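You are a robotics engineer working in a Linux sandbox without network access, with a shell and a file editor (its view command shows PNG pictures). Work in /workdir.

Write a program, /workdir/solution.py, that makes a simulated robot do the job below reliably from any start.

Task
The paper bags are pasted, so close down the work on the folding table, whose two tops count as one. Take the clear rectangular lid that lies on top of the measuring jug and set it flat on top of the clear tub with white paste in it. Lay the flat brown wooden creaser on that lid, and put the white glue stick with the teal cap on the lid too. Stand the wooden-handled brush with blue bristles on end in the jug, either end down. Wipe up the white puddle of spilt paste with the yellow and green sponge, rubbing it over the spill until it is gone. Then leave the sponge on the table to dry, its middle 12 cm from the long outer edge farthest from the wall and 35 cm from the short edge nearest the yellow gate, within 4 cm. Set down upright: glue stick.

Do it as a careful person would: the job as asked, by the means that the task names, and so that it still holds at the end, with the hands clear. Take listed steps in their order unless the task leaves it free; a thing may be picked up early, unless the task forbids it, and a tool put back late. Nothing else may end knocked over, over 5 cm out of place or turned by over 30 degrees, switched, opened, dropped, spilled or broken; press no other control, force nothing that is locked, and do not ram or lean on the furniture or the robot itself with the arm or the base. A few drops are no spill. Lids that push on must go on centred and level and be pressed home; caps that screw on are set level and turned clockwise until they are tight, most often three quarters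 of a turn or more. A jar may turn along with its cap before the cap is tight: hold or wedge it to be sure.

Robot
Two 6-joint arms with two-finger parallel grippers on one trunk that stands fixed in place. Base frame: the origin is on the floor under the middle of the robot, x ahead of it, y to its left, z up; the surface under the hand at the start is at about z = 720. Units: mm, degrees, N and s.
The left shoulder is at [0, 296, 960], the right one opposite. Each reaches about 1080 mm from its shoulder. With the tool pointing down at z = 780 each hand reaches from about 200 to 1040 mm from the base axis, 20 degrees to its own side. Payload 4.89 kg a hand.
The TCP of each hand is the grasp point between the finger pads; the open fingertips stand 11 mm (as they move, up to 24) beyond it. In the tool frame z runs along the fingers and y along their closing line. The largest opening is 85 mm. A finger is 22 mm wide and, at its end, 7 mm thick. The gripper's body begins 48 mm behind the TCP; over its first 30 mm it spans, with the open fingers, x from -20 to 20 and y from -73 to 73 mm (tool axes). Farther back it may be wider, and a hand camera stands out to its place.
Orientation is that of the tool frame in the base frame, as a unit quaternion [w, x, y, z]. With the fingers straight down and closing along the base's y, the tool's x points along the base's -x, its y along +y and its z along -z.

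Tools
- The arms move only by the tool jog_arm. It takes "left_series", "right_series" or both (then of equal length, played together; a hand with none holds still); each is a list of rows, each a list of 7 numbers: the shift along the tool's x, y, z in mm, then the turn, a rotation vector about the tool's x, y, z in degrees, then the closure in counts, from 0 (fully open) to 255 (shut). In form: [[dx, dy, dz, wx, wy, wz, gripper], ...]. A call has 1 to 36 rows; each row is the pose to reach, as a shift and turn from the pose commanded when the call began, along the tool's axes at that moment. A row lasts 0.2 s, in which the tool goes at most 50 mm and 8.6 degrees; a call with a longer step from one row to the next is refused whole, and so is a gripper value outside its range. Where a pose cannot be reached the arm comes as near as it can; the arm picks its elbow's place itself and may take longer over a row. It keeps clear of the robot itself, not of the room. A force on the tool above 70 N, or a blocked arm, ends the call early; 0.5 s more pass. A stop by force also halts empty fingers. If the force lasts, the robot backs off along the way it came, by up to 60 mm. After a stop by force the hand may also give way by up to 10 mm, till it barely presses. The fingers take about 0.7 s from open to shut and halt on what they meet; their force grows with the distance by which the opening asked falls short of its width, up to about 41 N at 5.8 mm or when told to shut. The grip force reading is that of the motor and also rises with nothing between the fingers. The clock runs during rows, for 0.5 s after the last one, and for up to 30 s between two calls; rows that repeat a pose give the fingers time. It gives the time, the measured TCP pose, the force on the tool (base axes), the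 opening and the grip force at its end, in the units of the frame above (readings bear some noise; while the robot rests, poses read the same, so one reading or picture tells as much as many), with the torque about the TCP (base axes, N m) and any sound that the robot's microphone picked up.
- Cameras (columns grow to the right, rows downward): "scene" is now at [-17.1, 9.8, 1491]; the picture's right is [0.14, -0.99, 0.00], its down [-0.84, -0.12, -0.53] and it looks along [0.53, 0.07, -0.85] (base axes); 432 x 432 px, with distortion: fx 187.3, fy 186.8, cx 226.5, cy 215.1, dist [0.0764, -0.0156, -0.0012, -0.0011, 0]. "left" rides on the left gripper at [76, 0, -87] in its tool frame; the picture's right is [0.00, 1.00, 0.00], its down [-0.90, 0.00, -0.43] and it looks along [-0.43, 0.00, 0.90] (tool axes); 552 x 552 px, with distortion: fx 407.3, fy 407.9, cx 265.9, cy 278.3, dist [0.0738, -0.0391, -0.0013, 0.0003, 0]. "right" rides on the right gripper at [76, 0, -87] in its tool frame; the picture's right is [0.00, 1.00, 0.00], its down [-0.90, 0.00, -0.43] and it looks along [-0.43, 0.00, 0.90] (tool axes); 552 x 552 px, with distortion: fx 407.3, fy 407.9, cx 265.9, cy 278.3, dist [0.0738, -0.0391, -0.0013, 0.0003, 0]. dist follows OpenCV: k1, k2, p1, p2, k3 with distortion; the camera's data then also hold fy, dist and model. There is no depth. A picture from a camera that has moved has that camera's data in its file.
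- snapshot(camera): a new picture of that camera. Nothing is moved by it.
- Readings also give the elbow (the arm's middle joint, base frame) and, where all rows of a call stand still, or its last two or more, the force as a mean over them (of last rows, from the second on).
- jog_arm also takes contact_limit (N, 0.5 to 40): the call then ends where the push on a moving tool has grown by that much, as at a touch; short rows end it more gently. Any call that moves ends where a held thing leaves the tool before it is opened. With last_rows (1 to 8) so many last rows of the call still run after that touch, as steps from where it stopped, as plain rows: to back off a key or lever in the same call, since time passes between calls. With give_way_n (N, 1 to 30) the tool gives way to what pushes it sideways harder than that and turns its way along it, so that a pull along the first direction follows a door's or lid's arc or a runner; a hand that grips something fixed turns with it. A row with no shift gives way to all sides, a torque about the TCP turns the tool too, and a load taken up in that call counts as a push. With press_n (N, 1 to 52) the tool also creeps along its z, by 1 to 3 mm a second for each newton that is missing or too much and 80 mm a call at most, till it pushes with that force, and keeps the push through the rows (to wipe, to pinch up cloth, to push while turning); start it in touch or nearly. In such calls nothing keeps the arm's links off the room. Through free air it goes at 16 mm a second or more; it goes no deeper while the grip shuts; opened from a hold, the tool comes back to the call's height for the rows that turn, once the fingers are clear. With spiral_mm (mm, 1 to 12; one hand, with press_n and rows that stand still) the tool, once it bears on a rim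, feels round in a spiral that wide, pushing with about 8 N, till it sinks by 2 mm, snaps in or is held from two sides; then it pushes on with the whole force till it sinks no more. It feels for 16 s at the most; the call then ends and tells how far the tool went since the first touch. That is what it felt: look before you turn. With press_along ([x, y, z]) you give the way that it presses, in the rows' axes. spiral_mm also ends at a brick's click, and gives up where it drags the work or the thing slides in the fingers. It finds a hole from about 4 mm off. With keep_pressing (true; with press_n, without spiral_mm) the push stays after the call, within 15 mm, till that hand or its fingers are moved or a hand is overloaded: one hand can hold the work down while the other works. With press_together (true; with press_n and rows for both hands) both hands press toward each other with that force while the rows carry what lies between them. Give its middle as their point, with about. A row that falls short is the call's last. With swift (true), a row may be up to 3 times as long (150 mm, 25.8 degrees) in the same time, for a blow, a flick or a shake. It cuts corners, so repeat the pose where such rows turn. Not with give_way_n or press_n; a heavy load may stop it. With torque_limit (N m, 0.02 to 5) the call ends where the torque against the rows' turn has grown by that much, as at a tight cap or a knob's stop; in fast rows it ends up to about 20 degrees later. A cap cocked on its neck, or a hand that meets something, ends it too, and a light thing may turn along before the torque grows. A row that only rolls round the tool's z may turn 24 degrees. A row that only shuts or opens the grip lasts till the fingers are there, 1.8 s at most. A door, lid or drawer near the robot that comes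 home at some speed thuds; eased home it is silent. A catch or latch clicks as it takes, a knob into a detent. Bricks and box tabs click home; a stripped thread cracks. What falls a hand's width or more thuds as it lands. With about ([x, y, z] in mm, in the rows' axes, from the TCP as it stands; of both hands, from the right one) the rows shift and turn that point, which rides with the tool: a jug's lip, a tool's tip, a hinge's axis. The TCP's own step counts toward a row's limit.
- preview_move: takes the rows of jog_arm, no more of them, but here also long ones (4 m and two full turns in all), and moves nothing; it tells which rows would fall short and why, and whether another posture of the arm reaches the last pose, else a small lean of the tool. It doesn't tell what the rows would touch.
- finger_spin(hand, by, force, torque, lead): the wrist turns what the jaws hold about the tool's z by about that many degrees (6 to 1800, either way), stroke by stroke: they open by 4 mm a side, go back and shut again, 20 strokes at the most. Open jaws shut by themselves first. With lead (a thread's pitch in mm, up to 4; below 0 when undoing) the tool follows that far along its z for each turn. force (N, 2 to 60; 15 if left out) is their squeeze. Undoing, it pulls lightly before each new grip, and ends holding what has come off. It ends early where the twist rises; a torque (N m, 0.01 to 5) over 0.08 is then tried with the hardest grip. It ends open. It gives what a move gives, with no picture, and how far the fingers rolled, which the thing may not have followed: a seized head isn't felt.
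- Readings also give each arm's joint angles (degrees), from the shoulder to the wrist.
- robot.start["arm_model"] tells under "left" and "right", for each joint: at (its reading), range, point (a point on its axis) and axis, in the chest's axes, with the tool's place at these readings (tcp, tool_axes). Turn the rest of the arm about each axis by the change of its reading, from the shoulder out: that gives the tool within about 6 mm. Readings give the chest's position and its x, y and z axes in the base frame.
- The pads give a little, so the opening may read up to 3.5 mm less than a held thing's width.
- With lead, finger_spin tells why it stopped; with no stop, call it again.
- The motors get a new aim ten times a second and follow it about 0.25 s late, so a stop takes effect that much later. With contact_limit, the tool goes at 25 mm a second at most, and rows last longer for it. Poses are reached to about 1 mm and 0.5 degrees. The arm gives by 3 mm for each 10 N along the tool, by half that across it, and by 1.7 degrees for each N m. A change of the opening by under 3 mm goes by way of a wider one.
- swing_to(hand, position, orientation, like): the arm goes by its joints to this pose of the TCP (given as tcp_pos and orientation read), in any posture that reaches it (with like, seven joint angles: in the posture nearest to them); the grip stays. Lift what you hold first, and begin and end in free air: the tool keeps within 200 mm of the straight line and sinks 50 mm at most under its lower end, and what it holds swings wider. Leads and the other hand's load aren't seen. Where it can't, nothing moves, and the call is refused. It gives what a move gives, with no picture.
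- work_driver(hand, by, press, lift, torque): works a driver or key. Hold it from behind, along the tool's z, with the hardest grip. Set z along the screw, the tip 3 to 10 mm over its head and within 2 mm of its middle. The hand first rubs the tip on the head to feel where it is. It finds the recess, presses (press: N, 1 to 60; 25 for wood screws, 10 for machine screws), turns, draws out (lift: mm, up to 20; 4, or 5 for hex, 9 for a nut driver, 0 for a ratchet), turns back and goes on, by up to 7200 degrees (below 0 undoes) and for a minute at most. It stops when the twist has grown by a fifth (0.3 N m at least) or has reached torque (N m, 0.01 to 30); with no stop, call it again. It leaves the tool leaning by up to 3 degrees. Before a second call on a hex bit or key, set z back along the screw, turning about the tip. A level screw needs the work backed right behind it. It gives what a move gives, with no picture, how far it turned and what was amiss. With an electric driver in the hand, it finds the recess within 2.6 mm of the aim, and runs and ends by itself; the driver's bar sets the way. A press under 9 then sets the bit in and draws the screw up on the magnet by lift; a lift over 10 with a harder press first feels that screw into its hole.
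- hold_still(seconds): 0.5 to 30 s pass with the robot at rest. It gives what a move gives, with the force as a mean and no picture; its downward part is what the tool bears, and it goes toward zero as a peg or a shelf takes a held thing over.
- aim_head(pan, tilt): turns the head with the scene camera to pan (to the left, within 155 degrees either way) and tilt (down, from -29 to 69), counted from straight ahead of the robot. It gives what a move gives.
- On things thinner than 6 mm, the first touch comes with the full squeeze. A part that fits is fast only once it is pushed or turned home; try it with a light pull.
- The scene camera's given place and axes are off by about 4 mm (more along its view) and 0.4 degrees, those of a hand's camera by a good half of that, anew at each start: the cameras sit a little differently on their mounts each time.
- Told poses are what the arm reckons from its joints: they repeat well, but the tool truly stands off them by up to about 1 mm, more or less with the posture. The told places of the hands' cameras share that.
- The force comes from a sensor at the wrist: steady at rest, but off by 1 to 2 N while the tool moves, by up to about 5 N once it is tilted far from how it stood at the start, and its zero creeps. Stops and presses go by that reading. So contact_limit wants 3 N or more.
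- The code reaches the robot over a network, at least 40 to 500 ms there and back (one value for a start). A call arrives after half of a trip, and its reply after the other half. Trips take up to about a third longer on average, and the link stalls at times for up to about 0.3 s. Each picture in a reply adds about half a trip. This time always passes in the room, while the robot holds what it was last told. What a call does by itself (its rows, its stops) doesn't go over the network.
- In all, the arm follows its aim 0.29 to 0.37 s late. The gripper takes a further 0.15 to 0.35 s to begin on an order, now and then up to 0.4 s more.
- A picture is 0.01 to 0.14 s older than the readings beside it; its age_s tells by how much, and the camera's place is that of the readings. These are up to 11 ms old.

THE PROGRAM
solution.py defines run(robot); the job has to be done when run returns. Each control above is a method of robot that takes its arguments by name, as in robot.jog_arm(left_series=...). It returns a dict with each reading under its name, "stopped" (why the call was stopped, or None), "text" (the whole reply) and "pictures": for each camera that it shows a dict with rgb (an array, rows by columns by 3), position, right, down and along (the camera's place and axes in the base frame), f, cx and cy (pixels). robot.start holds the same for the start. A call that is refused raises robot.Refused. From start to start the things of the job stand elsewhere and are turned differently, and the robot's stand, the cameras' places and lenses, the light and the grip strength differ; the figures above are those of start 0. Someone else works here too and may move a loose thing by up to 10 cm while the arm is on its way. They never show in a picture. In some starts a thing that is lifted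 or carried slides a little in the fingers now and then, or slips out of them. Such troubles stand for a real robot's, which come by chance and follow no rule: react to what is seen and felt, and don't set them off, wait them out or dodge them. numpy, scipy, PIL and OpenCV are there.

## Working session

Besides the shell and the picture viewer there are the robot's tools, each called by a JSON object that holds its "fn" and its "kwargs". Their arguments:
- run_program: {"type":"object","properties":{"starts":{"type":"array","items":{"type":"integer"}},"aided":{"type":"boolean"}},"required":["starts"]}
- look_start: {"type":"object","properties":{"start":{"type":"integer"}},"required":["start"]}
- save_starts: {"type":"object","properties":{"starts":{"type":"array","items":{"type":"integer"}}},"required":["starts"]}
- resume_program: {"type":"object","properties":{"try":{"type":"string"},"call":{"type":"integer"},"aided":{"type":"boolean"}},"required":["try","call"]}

Start 0 reads:
time: 0.0
left_tcp_pos: [468.1, 75.6, 1176.2]
left_orientation: [0.0, 0.0, 1.0, 0.0]
left_force: [0.0, 0.0, 0.0]
left_wrist_torque: [0.0, 0.0, 0.0]
left_width: 85.2
left_grip_force: 0.0
left_joint angles: [25.6, 3.6, 0.0, 81.5, 85.0, 90.0, 25.6]
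left_elbow: [81.0, 402.0, 1384.0]
right_tcp_pos: [496.2, -260.4, 1117.0]
right_orientation: [0.0, 0.0, 1.0, 0.0]
right_force: [0.0, 0.0, 0.0]
right_wrist_torque: [0.0, 0.0, 0.0]
right_width: 85.2
right_grip_force: 0.1
right_joint angles: [3.3, -6.3, 0.0, 99.7, 93.5, 90.0, 3.4]
right_elbow: [13.2, -415.8, 1381.9]
chest position: [0.0, -0.0, 960.0]
chest axes: [[1.0, -0.0002, 0.0], [0.0002, 1.0, 0.0], [0.0, 0.0, 1.0]]
head pan, tilt: [8.1, 57.9]
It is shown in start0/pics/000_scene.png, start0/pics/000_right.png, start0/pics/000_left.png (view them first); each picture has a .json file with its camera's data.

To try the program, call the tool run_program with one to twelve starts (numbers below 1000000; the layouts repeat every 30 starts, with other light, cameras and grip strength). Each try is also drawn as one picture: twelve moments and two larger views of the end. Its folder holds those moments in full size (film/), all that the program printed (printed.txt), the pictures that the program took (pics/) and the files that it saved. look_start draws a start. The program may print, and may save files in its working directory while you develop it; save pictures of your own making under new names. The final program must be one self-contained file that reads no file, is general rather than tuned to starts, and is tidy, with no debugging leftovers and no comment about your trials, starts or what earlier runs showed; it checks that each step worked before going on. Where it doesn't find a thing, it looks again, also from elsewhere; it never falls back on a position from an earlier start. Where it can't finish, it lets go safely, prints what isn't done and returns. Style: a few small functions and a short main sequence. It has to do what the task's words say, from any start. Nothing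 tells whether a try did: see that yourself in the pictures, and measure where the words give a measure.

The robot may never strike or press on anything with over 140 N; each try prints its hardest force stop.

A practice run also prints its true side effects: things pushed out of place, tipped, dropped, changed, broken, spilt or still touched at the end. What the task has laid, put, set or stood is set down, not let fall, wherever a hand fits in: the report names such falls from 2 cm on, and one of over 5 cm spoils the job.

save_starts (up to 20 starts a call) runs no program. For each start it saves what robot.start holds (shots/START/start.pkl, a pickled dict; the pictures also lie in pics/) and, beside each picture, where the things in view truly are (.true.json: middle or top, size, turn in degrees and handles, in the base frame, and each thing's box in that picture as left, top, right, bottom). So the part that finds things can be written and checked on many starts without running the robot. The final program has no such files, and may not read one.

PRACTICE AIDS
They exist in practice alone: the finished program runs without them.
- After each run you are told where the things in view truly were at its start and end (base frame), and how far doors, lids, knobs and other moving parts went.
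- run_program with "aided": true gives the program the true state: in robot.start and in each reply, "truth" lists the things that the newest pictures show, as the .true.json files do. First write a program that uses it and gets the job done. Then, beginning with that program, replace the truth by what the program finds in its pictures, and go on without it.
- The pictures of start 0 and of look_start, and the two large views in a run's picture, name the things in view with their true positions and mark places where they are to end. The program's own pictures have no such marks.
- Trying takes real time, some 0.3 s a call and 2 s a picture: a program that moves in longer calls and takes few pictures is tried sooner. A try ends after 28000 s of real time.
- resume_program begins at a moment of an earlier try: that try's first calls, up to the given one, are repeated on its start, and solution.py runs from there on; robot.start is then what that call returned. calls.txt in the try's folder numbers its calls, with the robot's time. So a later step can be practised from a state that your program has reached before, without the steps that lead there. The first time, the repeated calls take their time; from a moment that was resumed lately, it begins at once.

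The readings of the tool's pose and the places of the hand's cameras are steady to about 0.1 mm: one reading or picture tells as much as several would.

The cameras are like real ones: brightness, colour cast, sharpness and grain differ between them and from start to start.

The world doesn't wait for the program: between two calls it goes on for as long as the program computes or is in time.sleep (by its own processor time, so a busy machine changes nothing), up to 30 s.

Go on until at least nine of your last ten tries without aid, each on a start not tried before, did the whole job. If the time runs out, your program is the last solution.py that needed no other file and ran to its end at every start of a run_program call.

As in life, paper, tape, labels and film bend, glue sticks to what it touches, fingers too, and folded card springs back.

```bash
cd /workdir; ls -laR . | head -50; cat start0/pics/*.json; nproc; free -g; python3 -c "import sys; print(sys.version)"; pip list 2>/dev/null
```

```text
.:
total 16
drwxr-xr-x  4 agent agent 4096 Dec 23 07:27 .
drwxr-xr-x 22 root  root  4096 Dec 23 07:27 ..
drwxr-xr-x  2 agent agent 4096 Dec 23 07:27 pics
drwxr-xr-x  3 agent agent 4096 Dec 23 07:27 start0

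./pics:
total 8
drwxr-xr-x 2 agent agent 4096 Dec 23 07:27 .
drwxr-xr-x 4 agent agent 4096 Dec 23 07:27 ..

./start0:
total 12
drwxr-xr-x 3 agent agent 4096 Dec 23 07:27 .
drwxr-xr-x 4 agent agent 4096 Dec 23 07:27 ..
drwxr-xr-x 2 agent agent 4096 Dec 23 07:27 pics

./start0/pics:
total 1032
drwxr-xr-x 2 agent agent   4096 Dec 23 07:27 .
drwxr-xr-x 3 agent agent   4096 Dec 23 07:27 ..
-rw-r--r-- 1 agent agent    273 Jan  1  1970 000_left.json
-rw-r--r-- 1 agent agent 327226 Jan  1  1970 000_left.png
-rw-r--r-- 1 agent agent    275 Jan  1  1970 000_right.json
-rw-r--r-- 1 agent agent 415258 Jan  1  1970 000_right.png
-rw-r--r-- 1 agent agent    273 Jan  1  1970 000_scene.json
-rw-r--r-- 1 agent agent 288891 Jan  1  1970 000_scene.png
{"position": [392.4, 74.8, 1263.5], "right": [0.0008, 1.0, -0.0015], "down": [0.9026, -0.0001, 0.4304], "along": [0.4304, -0.0017, -0.9026], "f": 407.3, "cx": 265.9, "cy": 278.3, "fy": 407.9, "dist": [0.0738, -0.0391, -0.0013, 0.0003, 0], "model": "radial", "age_s": 0.094}{"position": [419.9, -260.4, 1203.6], "right": [0.0019, 1.0, -0.0002], "down": [0.9025, -0.0016, 0.4307], "along": [0.4307, -0.0011, -0.9025], "f": 407.3, "cx": 265.9, "cy": 278.3, "fy": 407.9, "dist": [0.0738, -0.0391, -0.0013, 0.0003, 0], "model": "radial", "age_s": 0.118}{"position": [-17.1, 9.8, 1491.0], "right": [0.1407, -0.9901, 0.0], "down": [-0.8389, -0.1192, -0.531], "along": [0.5257, 0.0747, -0.8474], "f": 187.3, "cx": 226.5, "cy": 215.1, "fy": 186.8, "dist": [0.0764, -0.0156, -0.0012, -0.0011, 0], "model": "radial", "age_s": 0.114}2
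               total        used        free      shared  buff/cache   available
Mem:               3           0           3           0           0           3
Swap:              0           0           0
3.13.15 (main, Aug  5 2026, 12:25:43) [GCC 15.3.0]
```

View /workdir/start0/pics/000_scene.png

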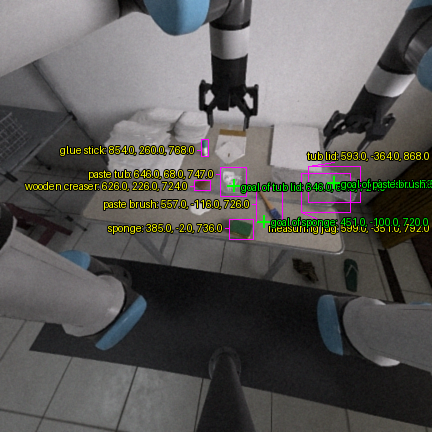

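View /workdir/start0/pics/000_right.png

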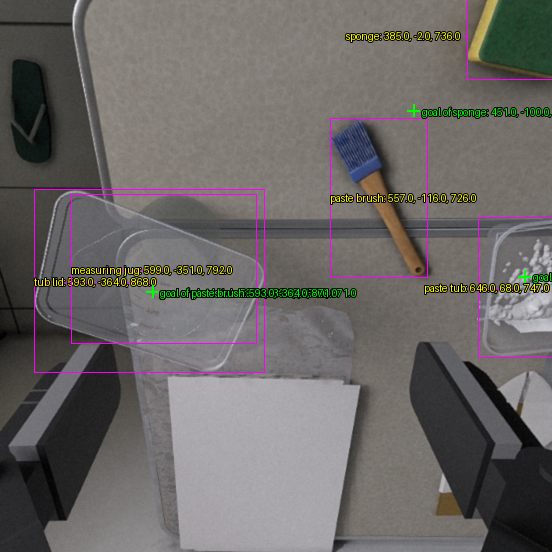

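View /workdir/start0/pics/000_left.png

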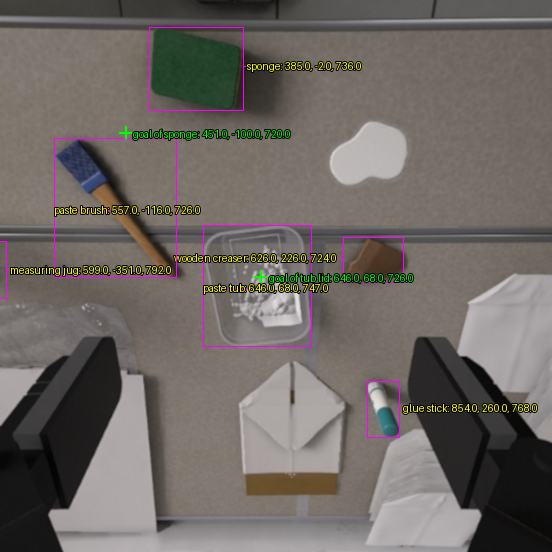

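{"fn": "save_starts", "kwargs": {"starts": [0,1,2,3,4,5,6,7,8,9,10,11,12,13,14,15,16,17,18,19]}}

```text
shots/0: start.pkl, pics/000_scene.true.json, pics/000_right.true.json, pics/000_left.true.json
shots/1: start.pkl, pics/000_scene.true.json, pics/000_right.true.json, pics/000_left.true.json
shots/2: start.pkl, pics/000_scene.true.json, pics/000_right.true.json, pics/000_left.true.json
shots/3: start.pkl, pics/000_scene.true.json, pics/000_right.true.json, pics/000_left.true.json
shots/4: start.pkl, pics/000_scene.true.json, pics/000_right.true.json, pics/000_left.true.json
shots/5: start.pkl, pics/000_scene.true.json, pics/000_right.true.json, pics/000_left.true.json
shots/6: start.pkl, pics/000_scene.true.json, pics/000_right.true.json, pics/000_left.true.json
shots/7: start.pkl, pics/000_scene.true.json, pics/000_right.true.json, pics/000_left.true.json
shots/8: start.pkl, pics/000_scene.true.json, pics/000_right.true.json, pics/000_left.true.json
shots/9: start.pkl, pics/000_scene.true.json, pics/000_right.true.json, pics/000_left.true.json
shots/10: start.pkl, pics/000_scene.true.json, pics/000_right.true.json, pics/000_left.true.json
shots/11: start.pkl, pics/000_scene.true.json, pics/000_right.true.json, pics/000_left.true.json
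shots/12: start.pkl, pics/000_scene.true.json, pics/000_right.true.json, pics/000_left.true.json
shots/13: start.pkl, pics/000_scene.true.json, pics/000_right.true.json, pics/000_left.true.json
shots/14: start.pkl, pics/000_scene.true.json, pics/000_right.true.json, pics/000_left.true.json
shots/15: start.pkl, pics/000_scene.true.json, pics/000_right.true.json, pics/000_left.true.json
shots/16: start.pkl, pics/000_scene.true.json, pics/000_right.true.json, pics/000_left.true.json
shots/17: start.pkl, pics/000_scene.true.json, pics/000_right.true.json, pics/000_left.true.json
shots/18: start.pkl, pics/000_scene.true.json, pics/000_right.true.json, pics/000_left.true.json
shots/19: start.pkl, pics/000_scene.true.json, pics/000_right.true.json, pics/000_left.true.json
```

```bash
cd /workdir; python3 -c "
import numpy, scipy, cv2, PIL
print(numpy.__version__, scipy.__version__, cv2.__version__, PIL.__version__)
import pkgutil
print([m.name for m in pkgutil.iter_modules() if 'site-packages' in str(m.module_finder)])
"; which gcc g++ cc; df -h /workdir
```

```text
2.3.5 1.16.1 4.12.0 12.3.0
['OpenGL', 'PIL', 'absl', 'etils', 'fsspec', 'glfw', 'importlib_resources', 'mujoco', 'numpy', 'scipy', 'typing_extensions', 'zipp']
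Filesystem      Size  Used Avail Use% Mounted on
/dev/vda        252G  1.4G   80G   2% /which: no gcc in (/usr/local/sbin:/usr/local/bin:/usr/sbin:/usr/bin:/sbin:/bin)
which: no g++ in (/usr/local/sbin:/usr/local/bin:/usr/sbin:/usr/bin:/sbin:/bin)
which: no cc in (/usr/local/sbin:/usr/local/bin:/usr/sbin:/usr/bin:/sbin:/bin)
```

{"fn": "save_starts", "kwargs": {"starts": [20,21,22,23,24,25,26,27,28,29]}}

```text
shots/20: start.pkl, pics/000_scene.true.json, pics/000_right.true.json, pics/000_left.true.json
shots/21: start.pkl, pics/000_scene.true.json, pics/000_right.true.json, pics/000_left.true.json
shots/22: start.pkl, pics/000_scene.true.json, pics/000_right.true.json, pics/000_left.true.json
shots/23: start.pkl, pics/000_scene.true.json, pics/000_right.true.json, pics/000_left.true.json
shots/24: start.pkl, pics/000_scene.true.json, pics/000_right.true.json, pics/000_left.true.json
shots/25: start.pkl, pics/000_scene.true.json, pics/000_right.true.json, pics/000_left.true.json
shots/26: start.pkl, pics/000_scene.true.json, pics/000_right.true.json, pics/000_left.true.json
shots/27: start.pkl, pics/000_scene.true.json, pics/000_right.true.json, pics/000_left.true.json
shots/28: start.pkl, pics/000_scene.true.json, pics/000_right.true.json, pics/000_left.true.json
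shots/29: start.pkl, pics/000_scene.true.json, pics/000_right.true.json, pics/000_left.true.json
```

```bash
cd /workdir; ls -R shots/0; cat shots/0/pics/*.true.json; python3 -c "
import pickle
d=pickle.load(open('shots/0/start.pkl','rb'))
for k,v in d.items():
    if k=='pictures':
        for c,p in v.items(): print(c,{a:(b if a!='rgb' else b.shape) for a,b in p.items()})
    else: print(k,v)
"
```

```text
shots/0:
pics
start.pkl

shots/0/pics:
000_left.json
000_left.png
000_left.true.json
000_right.json
000_right.png
000_right.true.json
000_scene.json
000_scene.png
000_scene.true.json
{"time_s": 0.0, "things": [{"name": "tub lid", "centre": [593.0, -364.0, 868.0], "size": [183.0, 133.0, 7.0], "yaw": 67.0, "tilt": 0, "foot_top_z": [865.0, 872.0]}, {"name": "paste tub", "centre": [646.0, 68.0, 747.0], "size": [172.0, 127.0, 54.0], "yaw": -173.0, "tilt": 0, "foot_top_z": [720.0, 773.0], "box": [203, 225, 311, 346]}, {"name": "wooden creaser", "centre": [626.0, 226.0, 724.0], "size": [70.0, 85.0, 9.0], "yaw": 30.0, "tilt": 0, "foot_top_z": [720.0, 729.0], "box": [343, 237, 403, 282]}, {"name": "glue stick", "centre": [854.0, 260.0, 768.0], "size": [25.0, 24.0, 97.0], "yaw": 28.0, "tilt": 0, "foot_top_z": [720.0, 817.0], "box": [367, 381, 399, 437]}, {"name": "paste brush", "centre": [557.0, -116.0, 726.0], "size": [206.0, 36.0, 11.0], "yaw": -148.0, "tilt": 0, "foot_top_z": [720.0, 731.0], "handles": [[590.0, -95.0, 725.0]], "box": [54, 138, 176, 277]}, {"name": "measuring jug", "centre": [599.0, -351.0, 792.0], "size": [173.0, 120.0, 145.0], "yaw": 67.0, "tilt": 0, "foot_top_z": [720.0, 865.0], "handles": [[630.0, -277.0, 800.0]], "box": [-21, 241, 6, 298]}, {"name": "sponge", "centre": [385.0, -2.0, 736.0], "corners": [[423.0, 36.0, 723.0], [364.0, 48.0, 723.0], [347.0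, -40.0, 737.0], [406.0, -52.0, 723.0]], "top_z": 752.0, "box": [149, 27, 243, 110]}, {"name": "folding table", "top": [761.0, 150.0, 720.0], "size": [1200.0, 854.0], "yaw": -90.0}]}{"time_s": 0.0, "things": [{"name": "tub lid", "centre": [593.0, -364.0, 868.0], "size": [183.0, 133.0, 7.0], "yaw": 67.0, "tilt": 0, "foot_top_z": [865.0, 872.0], "box": [34, 189, 264, 372]}, {"name": "paste tub", "centre": [646.0, 68.0, 747.0], "size": [172.0, 127.0, 54.0], "yaw": -173.0, "tilt": 0, "foot_top_z": [720.0, 773.0], "box": [478, 217, 553, 357]}, {"name": "wooden creaser", "centre": [626.0, 226.0, 724.0], "size": [70.0, 85.0, 9.0], "yaw": 30.0, "tilt": 0, "foot_top_z": [720.0, 729.0]}, {"name": "glue stick", "centre": [854.0, 260.0, 768.0], "size": [25.0, 24.0, 97.0], "yaw": 28.0, "tilt": 0, "foot_top_z": [720.0, 817.0]}, {"name": "paste brush", "centre": [557.0, -116.0, 726.0], "size": [206.0, 36.0, 11.0], "yaw": -148.0, "tilt": 0, "foot_top_z": [720.0, 731.0], "handles": [[590.0, -95.0, 725.0]], "box": [330, 118, 427, 277]}, {"name": "measuring jug", "centre": [599.0, -351.0, 792.0], "size": [173.0, 120.0, 145.0], "yaw": 67.0, "tilt": 0, "foot_top_z": [720.0, 865.0], "handles": [[630.0, -277.0, 800.0]], "box": [71, 194, 256, 343]}, {"name": "sponge", "centre": [385.0, -2.0, 736.0], "corners": [[423.0, 36.0, 723.0], [364.0, 48.0, 723.0], [347.0, -40.0, 737.0], [406.0, -52.0, 723.0]], "top_z": 752.0, "box": [467, -12, 556, 79]}, {"name": "folding table", "top": [761.0, 150.0, 720.0], "size": [1200.0, 854.0], "yaw": -90.0}]}{"time_s": 0.0, "things": [{"name": "tub lid", "centre": [593.0, -364.0, 868.0], "size": [183.0, 133.0, 7.0], "yaw": 67.0, "tilt": 0, "foot_top_z": [865.0, 872.0], "box": [308, 166, 360, 202]}, {"name": "paste tub", "centre": [646.0, 68.0, 747.0], "size": [172.0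, 127.0, 54.0], "yaw": -173.0, "tilt": 0, "foot_top_z": [720.0, 773.0], "box": [220, 167, 246, 196]}, {"name": "wooden creaser", "centre": [626.0, 226.0, 724.0], "size": [70.0, 85.0, 9.0], "yaw": 30.0, "tilt": 0, "foot_top_z": [720.0, 729.0], "box": [194, 180, 210, 190]}, {"name": "glue stick", "centre": [854.0, 260.0, 768.0], "size": [25.0, 24.0, 97.0], "yaw": 28.0, "tilt": 0, "foot_top_z": [720.0, 817.0], "box": [201, 139, 208, 156]}, {"name": "paste brush", "centre": [557.0, -116.0, 726.0], "size": [206.0, 36.0, 11.0], "yaw": -148.0, "tilt": 0, "foot_top_z": [720.0, 731.0], "handles": [[590.0, -95.0, 725.0]], "box": [256, 188, 282, 221]}, {"name": "measuring jug", "centre": [599.0, -351.0, 792.0], "size": [173.0, 120.0, 145.0], "yaw": 67.0, "tilt": 0, "foot_top_z": [720.0, 865.0], "handles": [[630.0, -277.0, 800.0]], "box": [301, 173, 350, 212]}, {"name": "sponge", "centre": [385.0, -2.0, 736.0], "corners": [[423.0, 36.0, 723.0], [364.0, 48.0, 723.0], [347.0, -40.0, 737.0], [406.0, -52.0, 723.0]], "top_z": 752.0, "box": [229, 219, 253, 239]}, {"name": "folding table", "top": [761.0, 150.0, 720.0], "size": [1200.0, 854.0], "yaw": -90.0}]}stopped None
text time: 0.0
left_tcp_pos: [468.1, 75.6, 1176.2]
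left_orientation: [0.0, 0.0, 1.0, 0.0]
left_force: [0.0, 0.0, 0.0]
left_wrist_torque: [0.0, 0.0, 0.0]
left_width: 85.2
left_grip_force: 0.0
left_joint angles: [25.6, 3.6, 0.0, 81.5, 85.0, 90.0, 25.6]
left_elbow: [81.0, 402.0, 1384.0]
right_tcp_pos: [496.2, -260.4, 1117.0]
right_orientation: [0.0, 0.0, 1.0, 0.0]
right_force: [0.0, 0.0, 0.0]
right_wrist_torque: [0.0, 0.0, 0.0]
right_width: 85.2
right_grip_force: 0.1
right_joint angles: [3.3, -6.3, 0.0, 99.7, 93.5, 90.0, 3.4]
right_elbow: [13.2, -415.8, 1381.9]
chest position: [0.0, -0.0, 960.0]
chest axes: [[1.0, -0.0002, 0.0], [0.0002, 1.0, 0.0], [0.0, 0.0, 1.0]]
head pan, tilt: [8.1, 57.9]
time 0.0
left_tcp_pos [468.1, 75.6, 1176.2]
left_orientation [0.0, 0.0, 1.0, 0.0]
left_force [0.0, 0.0, 0.0]
left_wrist_torque [0.0, 0.0, 0.0]
left_width 85.2
left_grip_force 0.0
left_joint angles [25.6, 3.6, 0.0, 81.5, 85.0, 90.0, 25.6]
left_elbow [81.0, 402.0, 1384.0]
right_tcp_pos [496.2, -260.4, 1117.0]
right_orientation [0.0, 0.0, 1.0, 0.0]
right_force [0.0, 0.0, 0.0]
right_wrist_torque [0.0, 0.0, 0.0]
right_width 85.2
right_grip_force 0.1
right_joint angles [3.3, -6.3, 0.0, 99.7, 93.5, 90.0, 3.4]
right_elbow [13.2, -415.8, 1381.9]
chest position [0.0, -0.0, 960.0]
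chest axes [[1.0, -0.0002, 0.0], [0.0002, 1.0, 0.0], [0.0, 0.0, 1.0]]
head pan, tilt [8.1, 57.9]
scene {'position': array([ -17.1,    9.8, 1491. ]), 'right': array([ 0.1407, -0.9901,  0.    ]), 'down': array([-0.8389, -0.1192, -0.531 ]), 'along': array([ 0.5257,  0.0747, -0.8474]), 'f': 187.3, 'cx': 226.5, 'cy': 215.1, 'fy': 186.8, 'dist': array([ 0.0764, -0.0156, -0.0012, -0.0011,  0.    ]), 'model': 'radial', 'age_s': 0.114, 'rgb': (432, 432, 3)}
right {'position': array([ 419.9, -260.4, 1203.6]), 'right': array([ 1.9e-03,  1.0e+00, -2.0e-04]), 'down': array([ 0.9025, -0.0016,  0.4307]), 'along': array([ 0.4307, -0.0011, -0.9025]), 'f': 407.3, 'cx': 265.9, 'cy': 278.3, 'fy': 407.9, 'dist': array([ 0.0738, -0.0391, -0.0013,  0.0003,  0.    ]), 'model': 'radial', 'age_s': 0.118, 'rgb': (552, 552, 3)}
left {'position': array([ 392.4,   74.8, 1263.5]), 'right': array([ 8.0e-04,  1.0e+00, -1.5e-03]), 'down': array([ 9.026e-01, -1.000e-04,  4.304e-01]), 'along': array([ 0.4304, -0.0017, -0.9026]), 'f': 407.3, 'cx': 265.9, 'cy': 278.3, 'fy': 407.9, 'dist': array([ 0.0738, -0.0391, -0.0013,  0.0003,  0.    ]), 'model': 'radial', 'age_s': 0.094, 'rgb': (552, 552, 3)}
arm_model {'left': {'at': [25.61, 3.56, 0.0, 81.45, 85.02, 89.97, 25.63], 'range': [[-170.0, 170.0], [-95.0, 112.0], [0.0, 0.0], [2.0, 164.0], [-66.0, 273.0], [-170.0, 170.0], [-175.0, 175.0]], 'point': [[60.0, 420.0, 0.0], [0.4, 295.6, 0.0], [0.4, 295.6, 0.0], [80.7, 402.3, 424.2], [432.9, 233.5, 458.3], [378.0, 119.0, 458.3], [468.2, 75.7, 358.3]], 'axis': [[0.0, 0.0, -1.0], [0.4322, 0.9018, 0.0], [0.0, 0.0, 0.0], [0.4322, 0.9018, 0.0], [-0.4322, -0.9018, 0.0], [0.9018, -0.4322, 0.0002], [0.0001, 0.0005, 1.0]], 'slides': [False, False, False, False, False, False, False], 'tcp': [468.2, 75.6, 216.3], 'tool_axes':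 [[-1.0, -0.0004, 0.0001], [-0.0004, 1.0, -0.0005], [-0.0001, -0.0005, -1.0]]}, 'right': {'at': [3.34, -6.29, 0.0, 99.73, 93.46, 89.96, 3.37], 'range': [[-170.0, 170.0], [-95.0, 112.0], [0.0, 0.0], [2.0, 164.0], [-66.0, 273.0], [-170.0, 170.0], [-175.0, 175.0]], 'point': [[60.0, -420.0, 0.0], [52.0, -282.2, 0.0], [52.0, -282.2, 0.0], [13.1, -415.7, 422.4], [403.7, -393.0, 398.9], [396.4, -266.2, 398.9], [496.2, -260.3, 298.9]], 'axis': [[0.0, 0.0, 1.0], [-0.0582, 0.9983, 0.0], [0.0, 0.0, 0.0], [-0.0582, 0.9983, 0.0], [0.0582, -0.9983, 0.0], [-0.9983, -0.0582, -0.0002], [0.0002, 0.0008, -1.0]], 'slides': [False, False, False, False, False, False, False], 'tcp': [496.2, -260.2, 156.9], 'tool_axes': [[-1.0, 0.0006, -0.0002], [0.0006, 1.0, 0.0008], [0.0002, 0.0008, -1.0]]}}
```

```bash
cd /workdir; mkdir -p dev; cat > dev/common.py <<'E'
import pickle, json, numpy as np, cv2, glob, os
def start(s): return pickle.load(open(f'/workdir/shots/{s}/start.pkl','rb'))
def truth(s):
    t={}
    for c in ['scene','left','right']:
        for th in json.load(open(f'/workdir/shots/{s}/pics/000_{c}.true.json'))['things']:
            t.setdefault(th['name'],th)
    return t
E
cd dev; python3 -c "
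from common import *
for s in range(30):
    t=truth(s); d=start(s)
    o=f'{s:2d} '
    for n in ['tub lid','measuring jug','paste tub','wooden creaser','glue stick','paste brush']:
        if n in t: o+=f\"{n.split()[-1][:3]} {[int(x) for x in t[n]['centre']]} {t[n]['yaw']:.0f} \"
    o+='sp '+str([int(x) for x in t['sponge']['centre']])+' tb '+str(t['folding table']['top'])+str(t['folding table']['yaw'])
    print(o)
for s in range(30):
    t=truth(s); d=start(s)
    print(s,[ (t[n]['size']) for n in ['tub lid','measuring jug','paste tub','wooden creaser','glue stick','paste brush'] if n in t], t['folding table']['size'], set(t)-set(truth(0)))
for s in range(30):
    d=start(s); print(s,d['left_tcp_pos'],d['right_tcp_pos'],d['left_orientation'],d['head pan, tilt'],d['pictures']['scene']['position'],d['pictures']['left']['f'],d['pictures']['scene']['f'],d['pictures']['left']['rgb'].shape, d['chest position'])
"
```

```text
 0 lid [593, -364, 868] 67 jug [599, -351, 792] 67 tub [646, 68, 747] -173 cre [626, 226, 724] 30 sti [854, 260, 768] 28 bru [557, -116, 726] -148 sp [385, -2, 736] tb [761.0, 150.0, 720.0]-90.0
 1 lid [549, -307, 868] -95 jug [548, -322, 792] -95 tub [740, 144, 747] 83 cre [677, 383, 724] 93 sti [876, 407, 768] -14 bru [528, -64, 726] -142 sp [507, 139, 736] tb [811.0, 200.0, 720.0]-90.0
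 2 lid [660, -298, 868] 8 jug [674, -296, 792] 8 tub [750, 9, 747] 88 cre [714, 167, 724] 129 sti [839, 253, 768] -165 bru [458, -41, 726] -94 sp [587, 64, 736] tb [861.0, 150.0, 720.0]-90.0
 3 lid [672, -358, 868] -59 jug [680, -371, 792] -59 tub [880, -36, 747] -2 cre [563, 361, 724] 56 sti [717, 148, 768] -35 bru [516, -77, 726] 14 sp [623, 84, 736] tb [861.0, 150.0, 720.0]-90.0
 4 lid [666, -245, 868] -101 jug [663, -259, 792] -101 tub [738, 96, 747] -106 cre [619, 519, 724] -177 sti [775, 404, 768] 103 bru [442, -189, 726] 82 sp [582, 120, 736] tb [811.0, 200.0, 720.0]-90.0
 5 lid [624, -325, 868] -63 jug [631, -338, 792] -63 tub [680, -29, 747] -12 cre [624, 459, 724] -118 sti [765, 129, 768] 78 bru [502, -282, 726] 86 sp [674, 141, 736] tb [811.0, 150.0, 720.0]-90.0
 6 lid [673, -374, 868] 150 jug [660, -367, 792] 150 tub [706, -125, 747] 101 cre [620, 100, 724] -88 sti [771, 328, 768] -31 bru [521, -106, 726] 47 sp [490, 99, 736] tb [861.0, 150.0, 720.0]-90.0
 7 lid [663, -87, 868] -79 jug [666, -101, 792] -79 tub [757, 134, 747] -64 cre [736, 316, 724] -59 sti [832, 308, 768] -177 bru [500, -67, 726] -73 sp [592, 136, 736] tb [811.0, 200.0, 720.0]-90.0
 8 lid [708, -108, 868] -77 jug [711, -122, 792] -77 tub [778, 146, 747] 144 cre [719, 357, 724] 176 sti [862, 342, 768] -27 bru [529, -140, 726] -51 sp [559, 65, 736] tb [861.0, 200.0, 720.0]-90.0
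 9 lid [610, -305, 868] 102 jug [607, -291, 792] 102 tub [623, -9, 747] 46 cre [610, 227, 724] -124 sti [805, 292, 768] 79 bru [443, -344, 726] 78 sp [451, -150, 736] tb [761.0, 100.0, 720.0]-90.0
10 lid [583, -321, 868] -75 jug [587, -335, 792] -75 tub [688, 37, 747] 57 cre [588, 380, 724] 163 sti [767, 296, 768] -60 bru [388, -330, 726] -61 sp [450, -24, 736] tb [761.0, 100.0, 720.0]-90.0
11 lid [581, -322, 868] -122 jug [573, -335, 792] -122 tub [721, 52, 747] -89 cre [580, 259, 724] -131 sti [684, 211, 768] -155 bru [542, -37, 726] 43 sp [367, -23, 736] tb [761.0, 100.0, 720.0]-90.0
12 lid [641, -220, 868] -92 jug [640, -235, 792] -92 tub [753, 47, 747] 122 cre [658, 258, 724] -18 sti [812, 231, 768] -68 bru [503, -307, 726] 76 sp [435, 115, 736] tb [811.0, 200.0, 720.0]-90.0
13 lid [617, -299, 868] -90 jug [617, -314, 792] -90 tub [720, 10, 747] -90 cre [644, 385, 724] 171 sti [941, 427, 768] -24 bru [466, -149, 726] 54 sp [584, 17, 736] tb [811.0, 150.0, 720.0]-90.0
14 lid [676, -425, 868] 91 jug [676, -411, 792] 91 tub [735, -57, 747] -132 cre [622, 304, 724] 124 sti [866, 318, 768] 72 bru [514, -236, 726] 48 sp [489, -30, 736] tb [861.0, 100.0, 720.0]-90.0
15 lid [648, -187, 868] -68 jug [653, -201, 792] -68 tub [750, 92, 747] -76 cre [635, 329, 724] -100 sti [674, 225, 768] -99 bru [483, -266, 726] -111 sp [572, 92, 736] tb [811.0, 150.0, 720.0]-90.0
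16 lid [692, -332, 868] 176 jug [677, -331, 792] 176 tub [793, 40, 747] -158 cre [625, 391, 724] -77 sti [863, 259, 768] -88 bru [472, -8, 726] 92 sp [578, 19, 736] tb [861.0, 150.0, 720.0]-90.0
17 lid [528, -370, 868] -165 jug [514, -374, 792] -165 tub [767, -9, 747] -103 cre [877, 228, 724] -80 sti [961, 261, 768] -85 bru [463, -174, 726] -95 sp [518, 40, 736] tb [811.0, 100.0, 720.0]-90.0
18 lid [494, -374, 868] -160 jug [480, -379, 792] -160 tub [642, -14, 747] 101 cre [710, 227, 724] 122 sti [670, 343, 768] 167 bru [357, -19, 726] 93 sp [462, -62, 736] tb [761.0, 150.0, 720.0]-90.0
19 lid [651, -345, 868] -99 jug [649, -360, 792] -99 tub [647, 17, 747] 90 cre [582, 336, 724] 7 sti [961, 264, 768] -71 bru [414, -67, 726] -77 sp [581, -139, 736] tb [811.0, 100.0, 720.0]-90.0
20 lid [636, -346, 868] -62 jug [643, -359, 792] -62 tub [667, 25, 747] -119 cre [660, 295, 724] 5 sti [885, 235, 768] -81 bru [434, -245, 726] 107 sp [468, -5, 736] tb [811.0, 150.0, 720.0]-90.0
21 lid [542, -351, 868] 76 jug [545, -337, 792] 76 tub [689, -29, 747] -97 cre [833, 290, 724] -129 sti [624, 385, 768] -73 bru [370, -291, 726] 70 sp [366, 89, 736] tb [761.0, 150.0, 720.0]-90.0
22 lid [543, -356, 868] -92 jug [543, -371, 792] -92 tub [668, 52, 747] 11 cre [683, 240, 724] 141 sti [760, 327, 768] 98 bru [533, -143, 726] -32 sp [432, 64, 736] tb [811.0, 150.0, 720.0]-90.0
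23 lid [681, -366, 868] 123 jug [673, -354, 792] 123 tub [725, -82, 747] 164 cre [970, 248, 724] -103 sti [700, 344, 768] -138 bru [509, -308, 726] -92 sp [572, 54, 736] tb [861.0, 100.0, 720.0]-90.0
24 lid [631, -226, 868] 94 jug [630, -211, 792] 94 tub [734, 60, 747] 76 cre [644, 508, 724] -101 sti [868, 103, 768] -77 bru [477, -91, 726] 67 sp [545, 110, 736] tb [861.0, 200.0, 720.0]-90.0
25 lid [590, -303, 868] -143 jug [578, -312, 792] -143 tub [665, 132, 747] 16 cre [691, 318, 724] 78 sti [615, 401, 768] -8 bru [542, -134, 726] -7 sp [519, -16, 736] tb [761.0, 150.0, 720.0]-90.0
26 lid [615, -336, 868] -77 jug [618, -350, 792] -77 tub [702, 5, 747] 157 cre [665, 229, 724] -41 sti [756, 136, 768] 176 bru [449, -305, 726] -116 sp [448, 17, 736] tb [811.0, 100.0, 720.0]-90.0
27 lid [553, -251, 868] -62 jug [560, -264, 792] -62 tub [684, 20, 747] 90 cre [571, 317, 724] 97 sti [864, 289, 768] 20 bru [411, -109, 726] -178 sp [495, 15, 736] tb [761.0, 150.0, 720.0]-90.0
28 lid [526, -359, 868] 162 jug [512, -355, 792] 162 tub [729, -13, 747] -159 cre [919, 285, 724] -176 sti [691, 106, 768] -96 bru [558, -202, 726] 164 sp [427, 27, 736] tb [811.0, 150.0, 720.0]-90.0
29 lid [614, -260, 868] 43 jug [625, -250, 792] 43 tub [655, 66, 747] 67 cre [619, 347, 724] 5 sti [806, 285, 768] -1 bru [442, -127, 726] 104 sp [473, 122, 736] tb [811.0, 200.0, 720.0]-90.0
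0 [[183.0, 133.0, 7.0], [173.0, 120.0, 145.0], [172.0, 127.0, 54.0], [70.0, 85.0, 9.0], [25.0, 24.0, 97.0], [206.0, 36.0, 11.0]] [1200.0, 854.0] set()
1 [[183.0, 133.0, 7.0], [173.0, 120.0, 145.0], [172.0, 127.0, 54.0], [70.0, 85.0, 9.0], [25.0, 24.0, 97.0], [206.0, 36.0, 11.0]] [1200.0, 854.0] set()
2 [[183.0, 133.0, 7.0], [173.0, 120.0, 145.0], [172.0, 127.0, 54.0], [70.0, 85.0, 9.0], [25.0, 24.0, 97.0], [206.0, 36.0, 11.0]] [1200.0, 854.0] set()
3 [[183.0, 133.0, 7.0], [173.0, 120.0, 145.0], [172.0, 127.0, 54.0], [70.0, 85.0, 9.0], [25.0, 24.0, 97.0], [206.0, 36.0, 11.0]] [1200.0, 854.0] set()
4 [[183.0, 133.0, 7.0], [173.0, 120.0, 145.0], [172.0, 127.0, 54.0], [70.0, 85.0, 9.0], [25.0, 24.0, 97.0], [206.0, 36.0, 11.0]] [1200.0, 854.0] set()
5 [[183.0, 133.0, 7.0], [173.0, 120.0, 145.0], [172.0, 127.0, 54.0], [70.0, 85.0, 9.0], [25.0, 24.0, 97.0], [206.0, 36.0, 11.0]] [1200.0, 854.0] set()
6 [[183.0, 133.0, 7.0], [173.0, 120.0, 145.0], [172.0, 127.0, 54.0], [70.0, 85.0, 9.0], [25.0, 24.0, 97.0], [206.0, 36.0, 11.0]] [1200.0, 854.0] set()
7 [[183.0, 133.0, 7.0], [173.0, 120.0, 145.0], [172.0, 127.0, 54.0], [70.0, 85.0, 9.0], [25.0, 24.0, 97.0], [206.0, 36.0, 11.0]] [1200.0, 854.0] set()
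8 [[183.0, 133.0, 7.0], [173.0, 120.0, 145.0], [172.0, 127.0, 54.0], [70.0, 85.0, 9.0], [25.0, 24.0, 97.0], [206.0, 36.0, 11.0]] [1200.0, 854.0] set()
9 [[183.0, 133.0, 7.0], [173.0, 120.0, 145.0], [172.0, 127.0, 54.0], [70.0, 85.0, 9.0], [25.0, 24.0, 97.0], [206.0, 36.0, 11.0]] [1200.0, 854.0] set()
10 [[183.0, 133.0, 7.0], [173.0, 120.0, 145.0], [172.0, 127.0, 54.0], [70.0, 85.0, 9.0], [25.0, 24.0, 97.0], [206.0, 36.0, 11.0]] [1200.0, 854.0] set()
11 [[183.0, 133.0, 7.0], [173.0, 120.0, 145.0], [172.0, 127.0, 54.0], [70.0, 85.0, 9.0], [25.0, 24.0, 97.0], [206.0, 36.0, 11.0]] [1200.0, 854.0] set()
12 [[183.0, 133.0, 7.0], [173.0, 120.0, 145.0], [172.0, 127.0, 54.0], [70.0, 85.0, 9.0], [25.0, 24.0, 97.0], [206.0, 36.0, 11.0]] [1200.0, 854.0] set()
13 [[183.0, 133.0, 7.0], [173.0, 120.0, 145.0], [172.0, 127.0, 54.0], [70.0, 85.0, 9.0], [25.0, 24.0, 97.0], [206.0, 36.0, 11.0]] [1200.0, 854.0] set()
14 [[183.0, 133.0, 7.0], [173.0, 120.0, 145.0], [172.0, 127.0, 54.0], [70.0, 85.0, 9.0], [25.0, 24.0, 97.0], [206.0, 36.0, 11.0]] [1200.0, 854.0] set()
15 [[183.0, 133.0, 7.0], [173.0, 120.0, 145.0], [172.0, 127.0, 54.0], [70.0, 85.0, 9.0], [25.0, 24.0, 97.0], [206.0, 36.0, 11.0]] [1200.0, 854.0] set()
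16 [[183.0, 133.0, 7.0], [173.0, 120.0, 145.0], [172.0, 127.0, 54.0], [70.0, 85.0, 9.0], [25.0, 24.0, 97.0], [206.0, 36.0, 11.0]] [1200.0, 854.0] set()
17 [[183.0, 133.0, 7.0], [173.0, 120.0, 145.0], [172.0, 127.0, 54.0], [70.0, 85.0, 9.0], [25.0, 24.0, 97.0], [206.0, 36.0, 11.0]] [1200.0, 854.0] set()
18 [[183.0, 133.0, 7.0], [173.0, 120.0, 145.0], [172.0, 127.0, 54.0], [70.0, 85.0, 9.0], [25.0, 24.0, 97.0], [206.0, 36.0, 11.0]] [1200.0, 854.0] set()
19 [[183.0, 133.0, 7.0], [173.0, 120.0, 145.0], [172.0, 127.0, 54.0], [70.0, 85.0, 9.0], [25.0, 24.0, 97.0], [206.0, 36.0, 11.0]] [1200.0, 854.0] set()
20 [[183.0, 133.0, 7.0], [173.0, 120.0, 145.0], [172.0, 127.0, 54.0], [70.0, 85.0, 9.0], [25.0, 24.0, 97.0], [206.0, 36.0, 11.0]] [1200.0, 854.0] set()
21 [[183.0, 133.0, 7.0], [173.0, 120.0, 145.0], [172.0, 127.0, 54.0], [70.0, 85.0, 9.0], [25.0, 24.0, 97.0], [206.0, 36.0, 11.0]] [1200.0, 854.0] set()
22 [[183.0, 133.0, 7.0], [173.0, 120.0, 145.0], [172.0, 127.0, 54.0], [70.0, 85.0, 9.0], [25.0, 24.0, 97.0], [206.0, 36.0, 11.0]] [1200.0, 854.0] set()
23 [[183.0, 133.0, 7.0], [173.0, 120.0, 145.0], [172.0, 127.0, 54.0], [70.0, 85.0, 9.0], [25.0, 24.0, 97.0], [206.0, 36.0, 11.0]] [1200.0, 854.0] set()
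24 [[183.0, 133.0, 7.0], [173.0, 120.0, 145.0], [172.0, 127.0, 54.0], [70.0, 85.0, 9.0], [25.0, 24.0, 97.0], [206.0, 36.0, 11.0]] [1200.0, 854.0] set()
25 [[183.0, 133.0, 7.0], [173.0, 120.0, 145.0], [172.0, 127.0, 54.0], [70.0, 85.0, 9.0], [25.0, 24.0, 97.0], [206.0, 36.0, 11.0]] [1200.0, 854.0] {'single paper bag'}
26 [[183.0, 133.0, 7.0], [173.0, 120.0, 145.0], [172.0, 127.0, 54.0], [70.0, 85.0, 9.0], [25.0, 24.0, 97.0], [206.0, 36.0, 11.0]] [1200.0, 854.0] set()
27 [[183.0, 133.0, 7.0], [173.0, 120.0, 145.0], [172.0, 127.0, 54.0], [70.0, 85.0, 9.0], [25.0, 24.0, 97.0], [206.0, 36.0, 11.0]] [1200.0, 854.0] {'single paper bag'}
28 [[183.0, 133.0, 7.0], [173.0, 120.0, 145.0], [172.0, 127.0, 54.0], [70.0, 85.0, 9.0], [25.0, 24.0, 97.0], [206.0, 36.0, 11.0]] [1200.0, 854.0] set()
29 [[183.0, 133.0, 7.0], [173.0, 120.0, 145.0], [172.0, 127.0, 54.0], [70.0, 85.0, 9.0], [25.0, 24.0, 97.0], [206.0, 36.0, 11.0]] [1200.0, 854.0] set()
0 [468.1, 75.6, 1176.2] [496.2, -260.4, 1117.0] [0.0, 0.0, 1.0, 0.0] [8.1, 57.9] [ -17.1    9.8 1491. ] 407.3 187.3 (552, 552, 3) [0.0, -0.0, 960.0]
1 [598.3, 277.9, 1117.4] [517.1, -216.1, 1155.3] [0.0, 0.0, 1.0, 0.0] [10.8, 43.9] [  -4.4   15.7 1509.8] 407.3 163.3 (552, 552, 3) [0.1, -0.1, 960.0]
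2 [547.2, 121.2, 1120.6] [506.0, -241.9, 1097.9] [0.0, 0.0, 1.0, 0.0] [11.6, 42.4] [  -3.5   16.9 1511.9] 407.3 176.0 (552, 552, 3) [0.2, 0.0, 960.0]
3 [550.1, 107.8, 1107.8] [610.0, -423.6, 1165.8] [0.0, 0.0, 1.0, 0.0] [7.8, 45.0] [  -4.6   11.2 1508.2] 407.3 161.3 (552, 552, 3) [-0.2, -0.1, 960.0]
4 [553.9, 316.1, 1159.9] [523.5, -199.4, 1125.2] [0.0, 0.0, 1.0, 0.0] [13.5, 46.8] [  -7.6   18.9 1505.6] 407.3 186.7 (552, 552, 3) [0.1, 0.1, 960.1]
5 [540.1, 150.3, 1159.8] [627.7, -352.6, 1106.4] [0.0, 0.0, 1.0, 0.0] [9.5, 51.2] [ -10.4   12.7 1499.6] 407.3 188.8 (552, 552, 3) [0.0, -0.0, 960.0]
6 [528.9, 184.8, 1175.5] [620.2, -371.2, 1109.1] [0.0, 0.001, 1.0, 0.0] [6.3, 60.9] [ -20.1    7.3 1487.4] 407.3 171.0 (552, 552, 3) [-0.3, -0.0, 960.0]
7 [536.0, 362.1, 1135.0] [598.6, -190.2, 1128.3] [0.0, 0.0, 1.0, 0.0] [17.2, 57.8] [ -19.3   20.6 1491.2] 407.3 167.3 (552, 552, 3) [-0.2, 0.0, 959.9]
8 [485.9, 278.9, 1149.7] [530.1, -182.4, 1081.7] [0.0, 0.0, 1.0, -0.001] [13.8, 50.8] [ -11.1   18.4 1500.2] 407.3 168.7 (552, 552, 3) [-0.1, 0.1, 960.0]
9 [466.9, 86.6, 1187.0] [489.4, -272.3, 1182.0] [0.0, 0.0, 1.0, 0.0] [7.9, 49.0] [  -8.    10.8 1502.6] 407.3 156.9 (552, 552, 3) [0.0, 0.1, 960.0]
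10 [603.1, 147.2, 1108.6] [498.3, -334.4, 1155.5] [0.0, 0.0, 1.0, 0.0] [7.5, 57.1] [ -16.1    9.2 1492. ] 407.3 157.8 (552, 552, 3) [-0.1, 0.1, 960.0]
11 [527.3, 190.3, 1142.9] [527.1, -273.4, 1104.1] [0.0, 0.001, 1.0, -0.001] [7.7, 46.6] [  -5.9   10.9 1505.9] 407.3 192.5 (552, 552, 3) [-0.0, 0.1, 959.9]
12 [518.2, 213.0, 1121.0] [511.9, -229.5, 1085.9] [0.0, 0.002, 1.0, 0.0] [13.8, 53.0] [ -13.3   17.9 1497.1] 407.3 160.4 (552, 552, 3) [-0.0, 0.1, 959.9]
13 [523.3, 201.0, 1150.6] [622.6, -332.9, 1093.7] [0.0, 0.0, 1.0, 0.0] [10.1, 44.9] [  -5.    14.4 1508.3] 407.3 160.2 (552, 552, 3) [-0.0, -0.2, 959.9]
14 [459.5, 117.1, 1180.2] [583.1, -365.8, 1183.9] [0.0, 0.0, 1.0, 0.0] [6.2, 58.7] [ -17.6    7.5 1490. ] 407.3 160.7 (552, 552, 3) [0.1, -0.3, 960.1]
15 [504.0, 245.4, 1109.4] [518.5, -210.0, 1115.5] [0.0, 0.0, 1.0, 0.0] [12.0, 58.9] [ -19.    14.2 1489.8] 407.3 194.2 (552, 552, 3) [0.0, -0.2, 959.8]
16 [528.7, 186.1, 1081.4] [496.3, -260.9, 1179.1] [0.0, 0.0, 1.0, 0.0] [10.6, 57.8] [ -17.5   12.8 1491.1] 407.3 187.2 (552, 552, 3) [-0.0, -0.1, 959.9]
17 [543.8, 134.0, 1104.7] [545.2, -286.3, 1099.9] [0.0, 0.0, 1.0, -0.001] [6.7, 48.0] [  -6.9    9.2 1504. ] 407.3 200.0 (552, 552, 3) [-0.0, 0.1, 959.8]
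18 [550.8, 100.5, 1111.3] [615.3, -383.7, 1152.7] [-0.001, 0.0, 1.0, 0.001] [6.4, 59.2] [ -18.3    7.6 1489.4] 407.3 211.7 (552, 552, 3) [-0.1, 0.0, 960.0]
19 [551.4, 99.1, 1113.9] [497.0, -259.3, 1184.1] [0.0, 0.0, 1.0, 0.0] [9.6, 55.9] [ -15.2   12.  1493.4] 407.3 193.7 (552, 552, 3) [0.1, -0.1, 960.0]
20 [549.3, 111.3, 1099.3] [554.3, -412.6, 1162.2] [0.0, 0.0, 1.0, 0.0] [10.3, 51.2] [ -10.6   13.7 1499.6] 407.3 174.8 (552, 552, 3) [-0.1, -0.1, 960.0]
21 [547.8, 119.7, 1080.3] [497.9, -257.1, 1182.7] [0.0, 0.0, 1.0, 0.0] [9.4, 53.8] [ -11.6   12.3 1494.2] 407.3 172.8 (552, 552, 3) [-0.1, 0.2, 960.0]
22 [540.4, 148.6, 1127.7] [554.0, -297.9, 1131.1] [0.0, 0.0, 1.0, 0.0] [8.9, 52.5] [ -11.6   11.7 1497.8] 407.3 157.0 (552, 552, 3) [0.1, -0.0, 960.0]
23 [552.6, 93.9, 1110.3] [584.2, -390.4, 1119.6] [0.0, 0.0, 1.0, 0.0] [8.1, 44.1] [  -4.    11.7 1509.4] 407.3 212.0 (552, 552, 3) [0.0, 0.1, 959.9]
24 [522.0, 204.5, 1185.3] [526.5, -191.2, 1136.3] [0.0, 0.0, 1.0, 0.0] [16.2, 55.4] [ -16.5   20.1 1494. ] 407.3 158.6 (552, 552, 3) [0.3, -0.1, 960.0]
25 [625.8, 266.1, 1081.1] [551.0, -259.6, 1103.7] [-0.001, 0.0, 1.0, 0.0] [11.8, 52.9] [ -12.6   15.4 1497.3] 407.3 177.4 (552, 552, 3) [0.1, 0.0, 960.2]
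26 [543.5, 139.1, 1134.1] [475.2, -297.4, 1176.9] [0.001, -0.001, 1.0, 0.0] [6.2, 52.1] [ -10.6    8.2 1498.4] 407.3 203.0 (552, 552, 3) [-0.2, 0.2, 960.1]
27 [593.7, 271.9, 1081.1] [491.2, -270.3, 1179.0] [0.0, 0.0, 1.0, 0.0] [10.4, 55.7] [ -15.1   13.  1493.6] 407.3 162.5 (552, 552, 3) [0.1, -0.1, 960.0]
28 [590.7, 137.4, 1079.9] [606.4, -408.0, 1113.8] [0.0, 0.0, 1.0, 0.0] [7.5, 57.1] [ -15.6    9.3 1491.3] 407.3 175.7 (552, 552, 3) [0.0, -0.1, 959.9]
29 [524.5, 197.4, 1166.1] [529.6, -182.9, 1177.9] [0.0, 0.0, 1.0, -0.001] [12.6, 51.5] [ -11.5   16.7 1499.1] 407.3 196.0 (552, 552, 3) [-0.1, -0.0, 960.1]
```

```bash
cd /workdir/dev; python3 -c "
from common import *
for k in range(0,30,6):
    rows=[]
    for s in range(k,k+6,2):
        r=[]
        for ss in (s,s+1):
            d=start(ss)
            for c in ('right','left'):
                im=cv2.resize(d['pictures'][c]['rgb'][:,:,::-1],(480,480),interpolation=cv2.INTER_AREA)
                im=im.copy(); cv2.putText(im,f'{ss} {c}',(5,20),0,0.7,(0,255,255),2)
                r.append(im)
        rows.append(np.hstack(r))
    cv2.imwrite(f'm{k}.png',np.vstack(rows))
"
```

```text
(no output)
```

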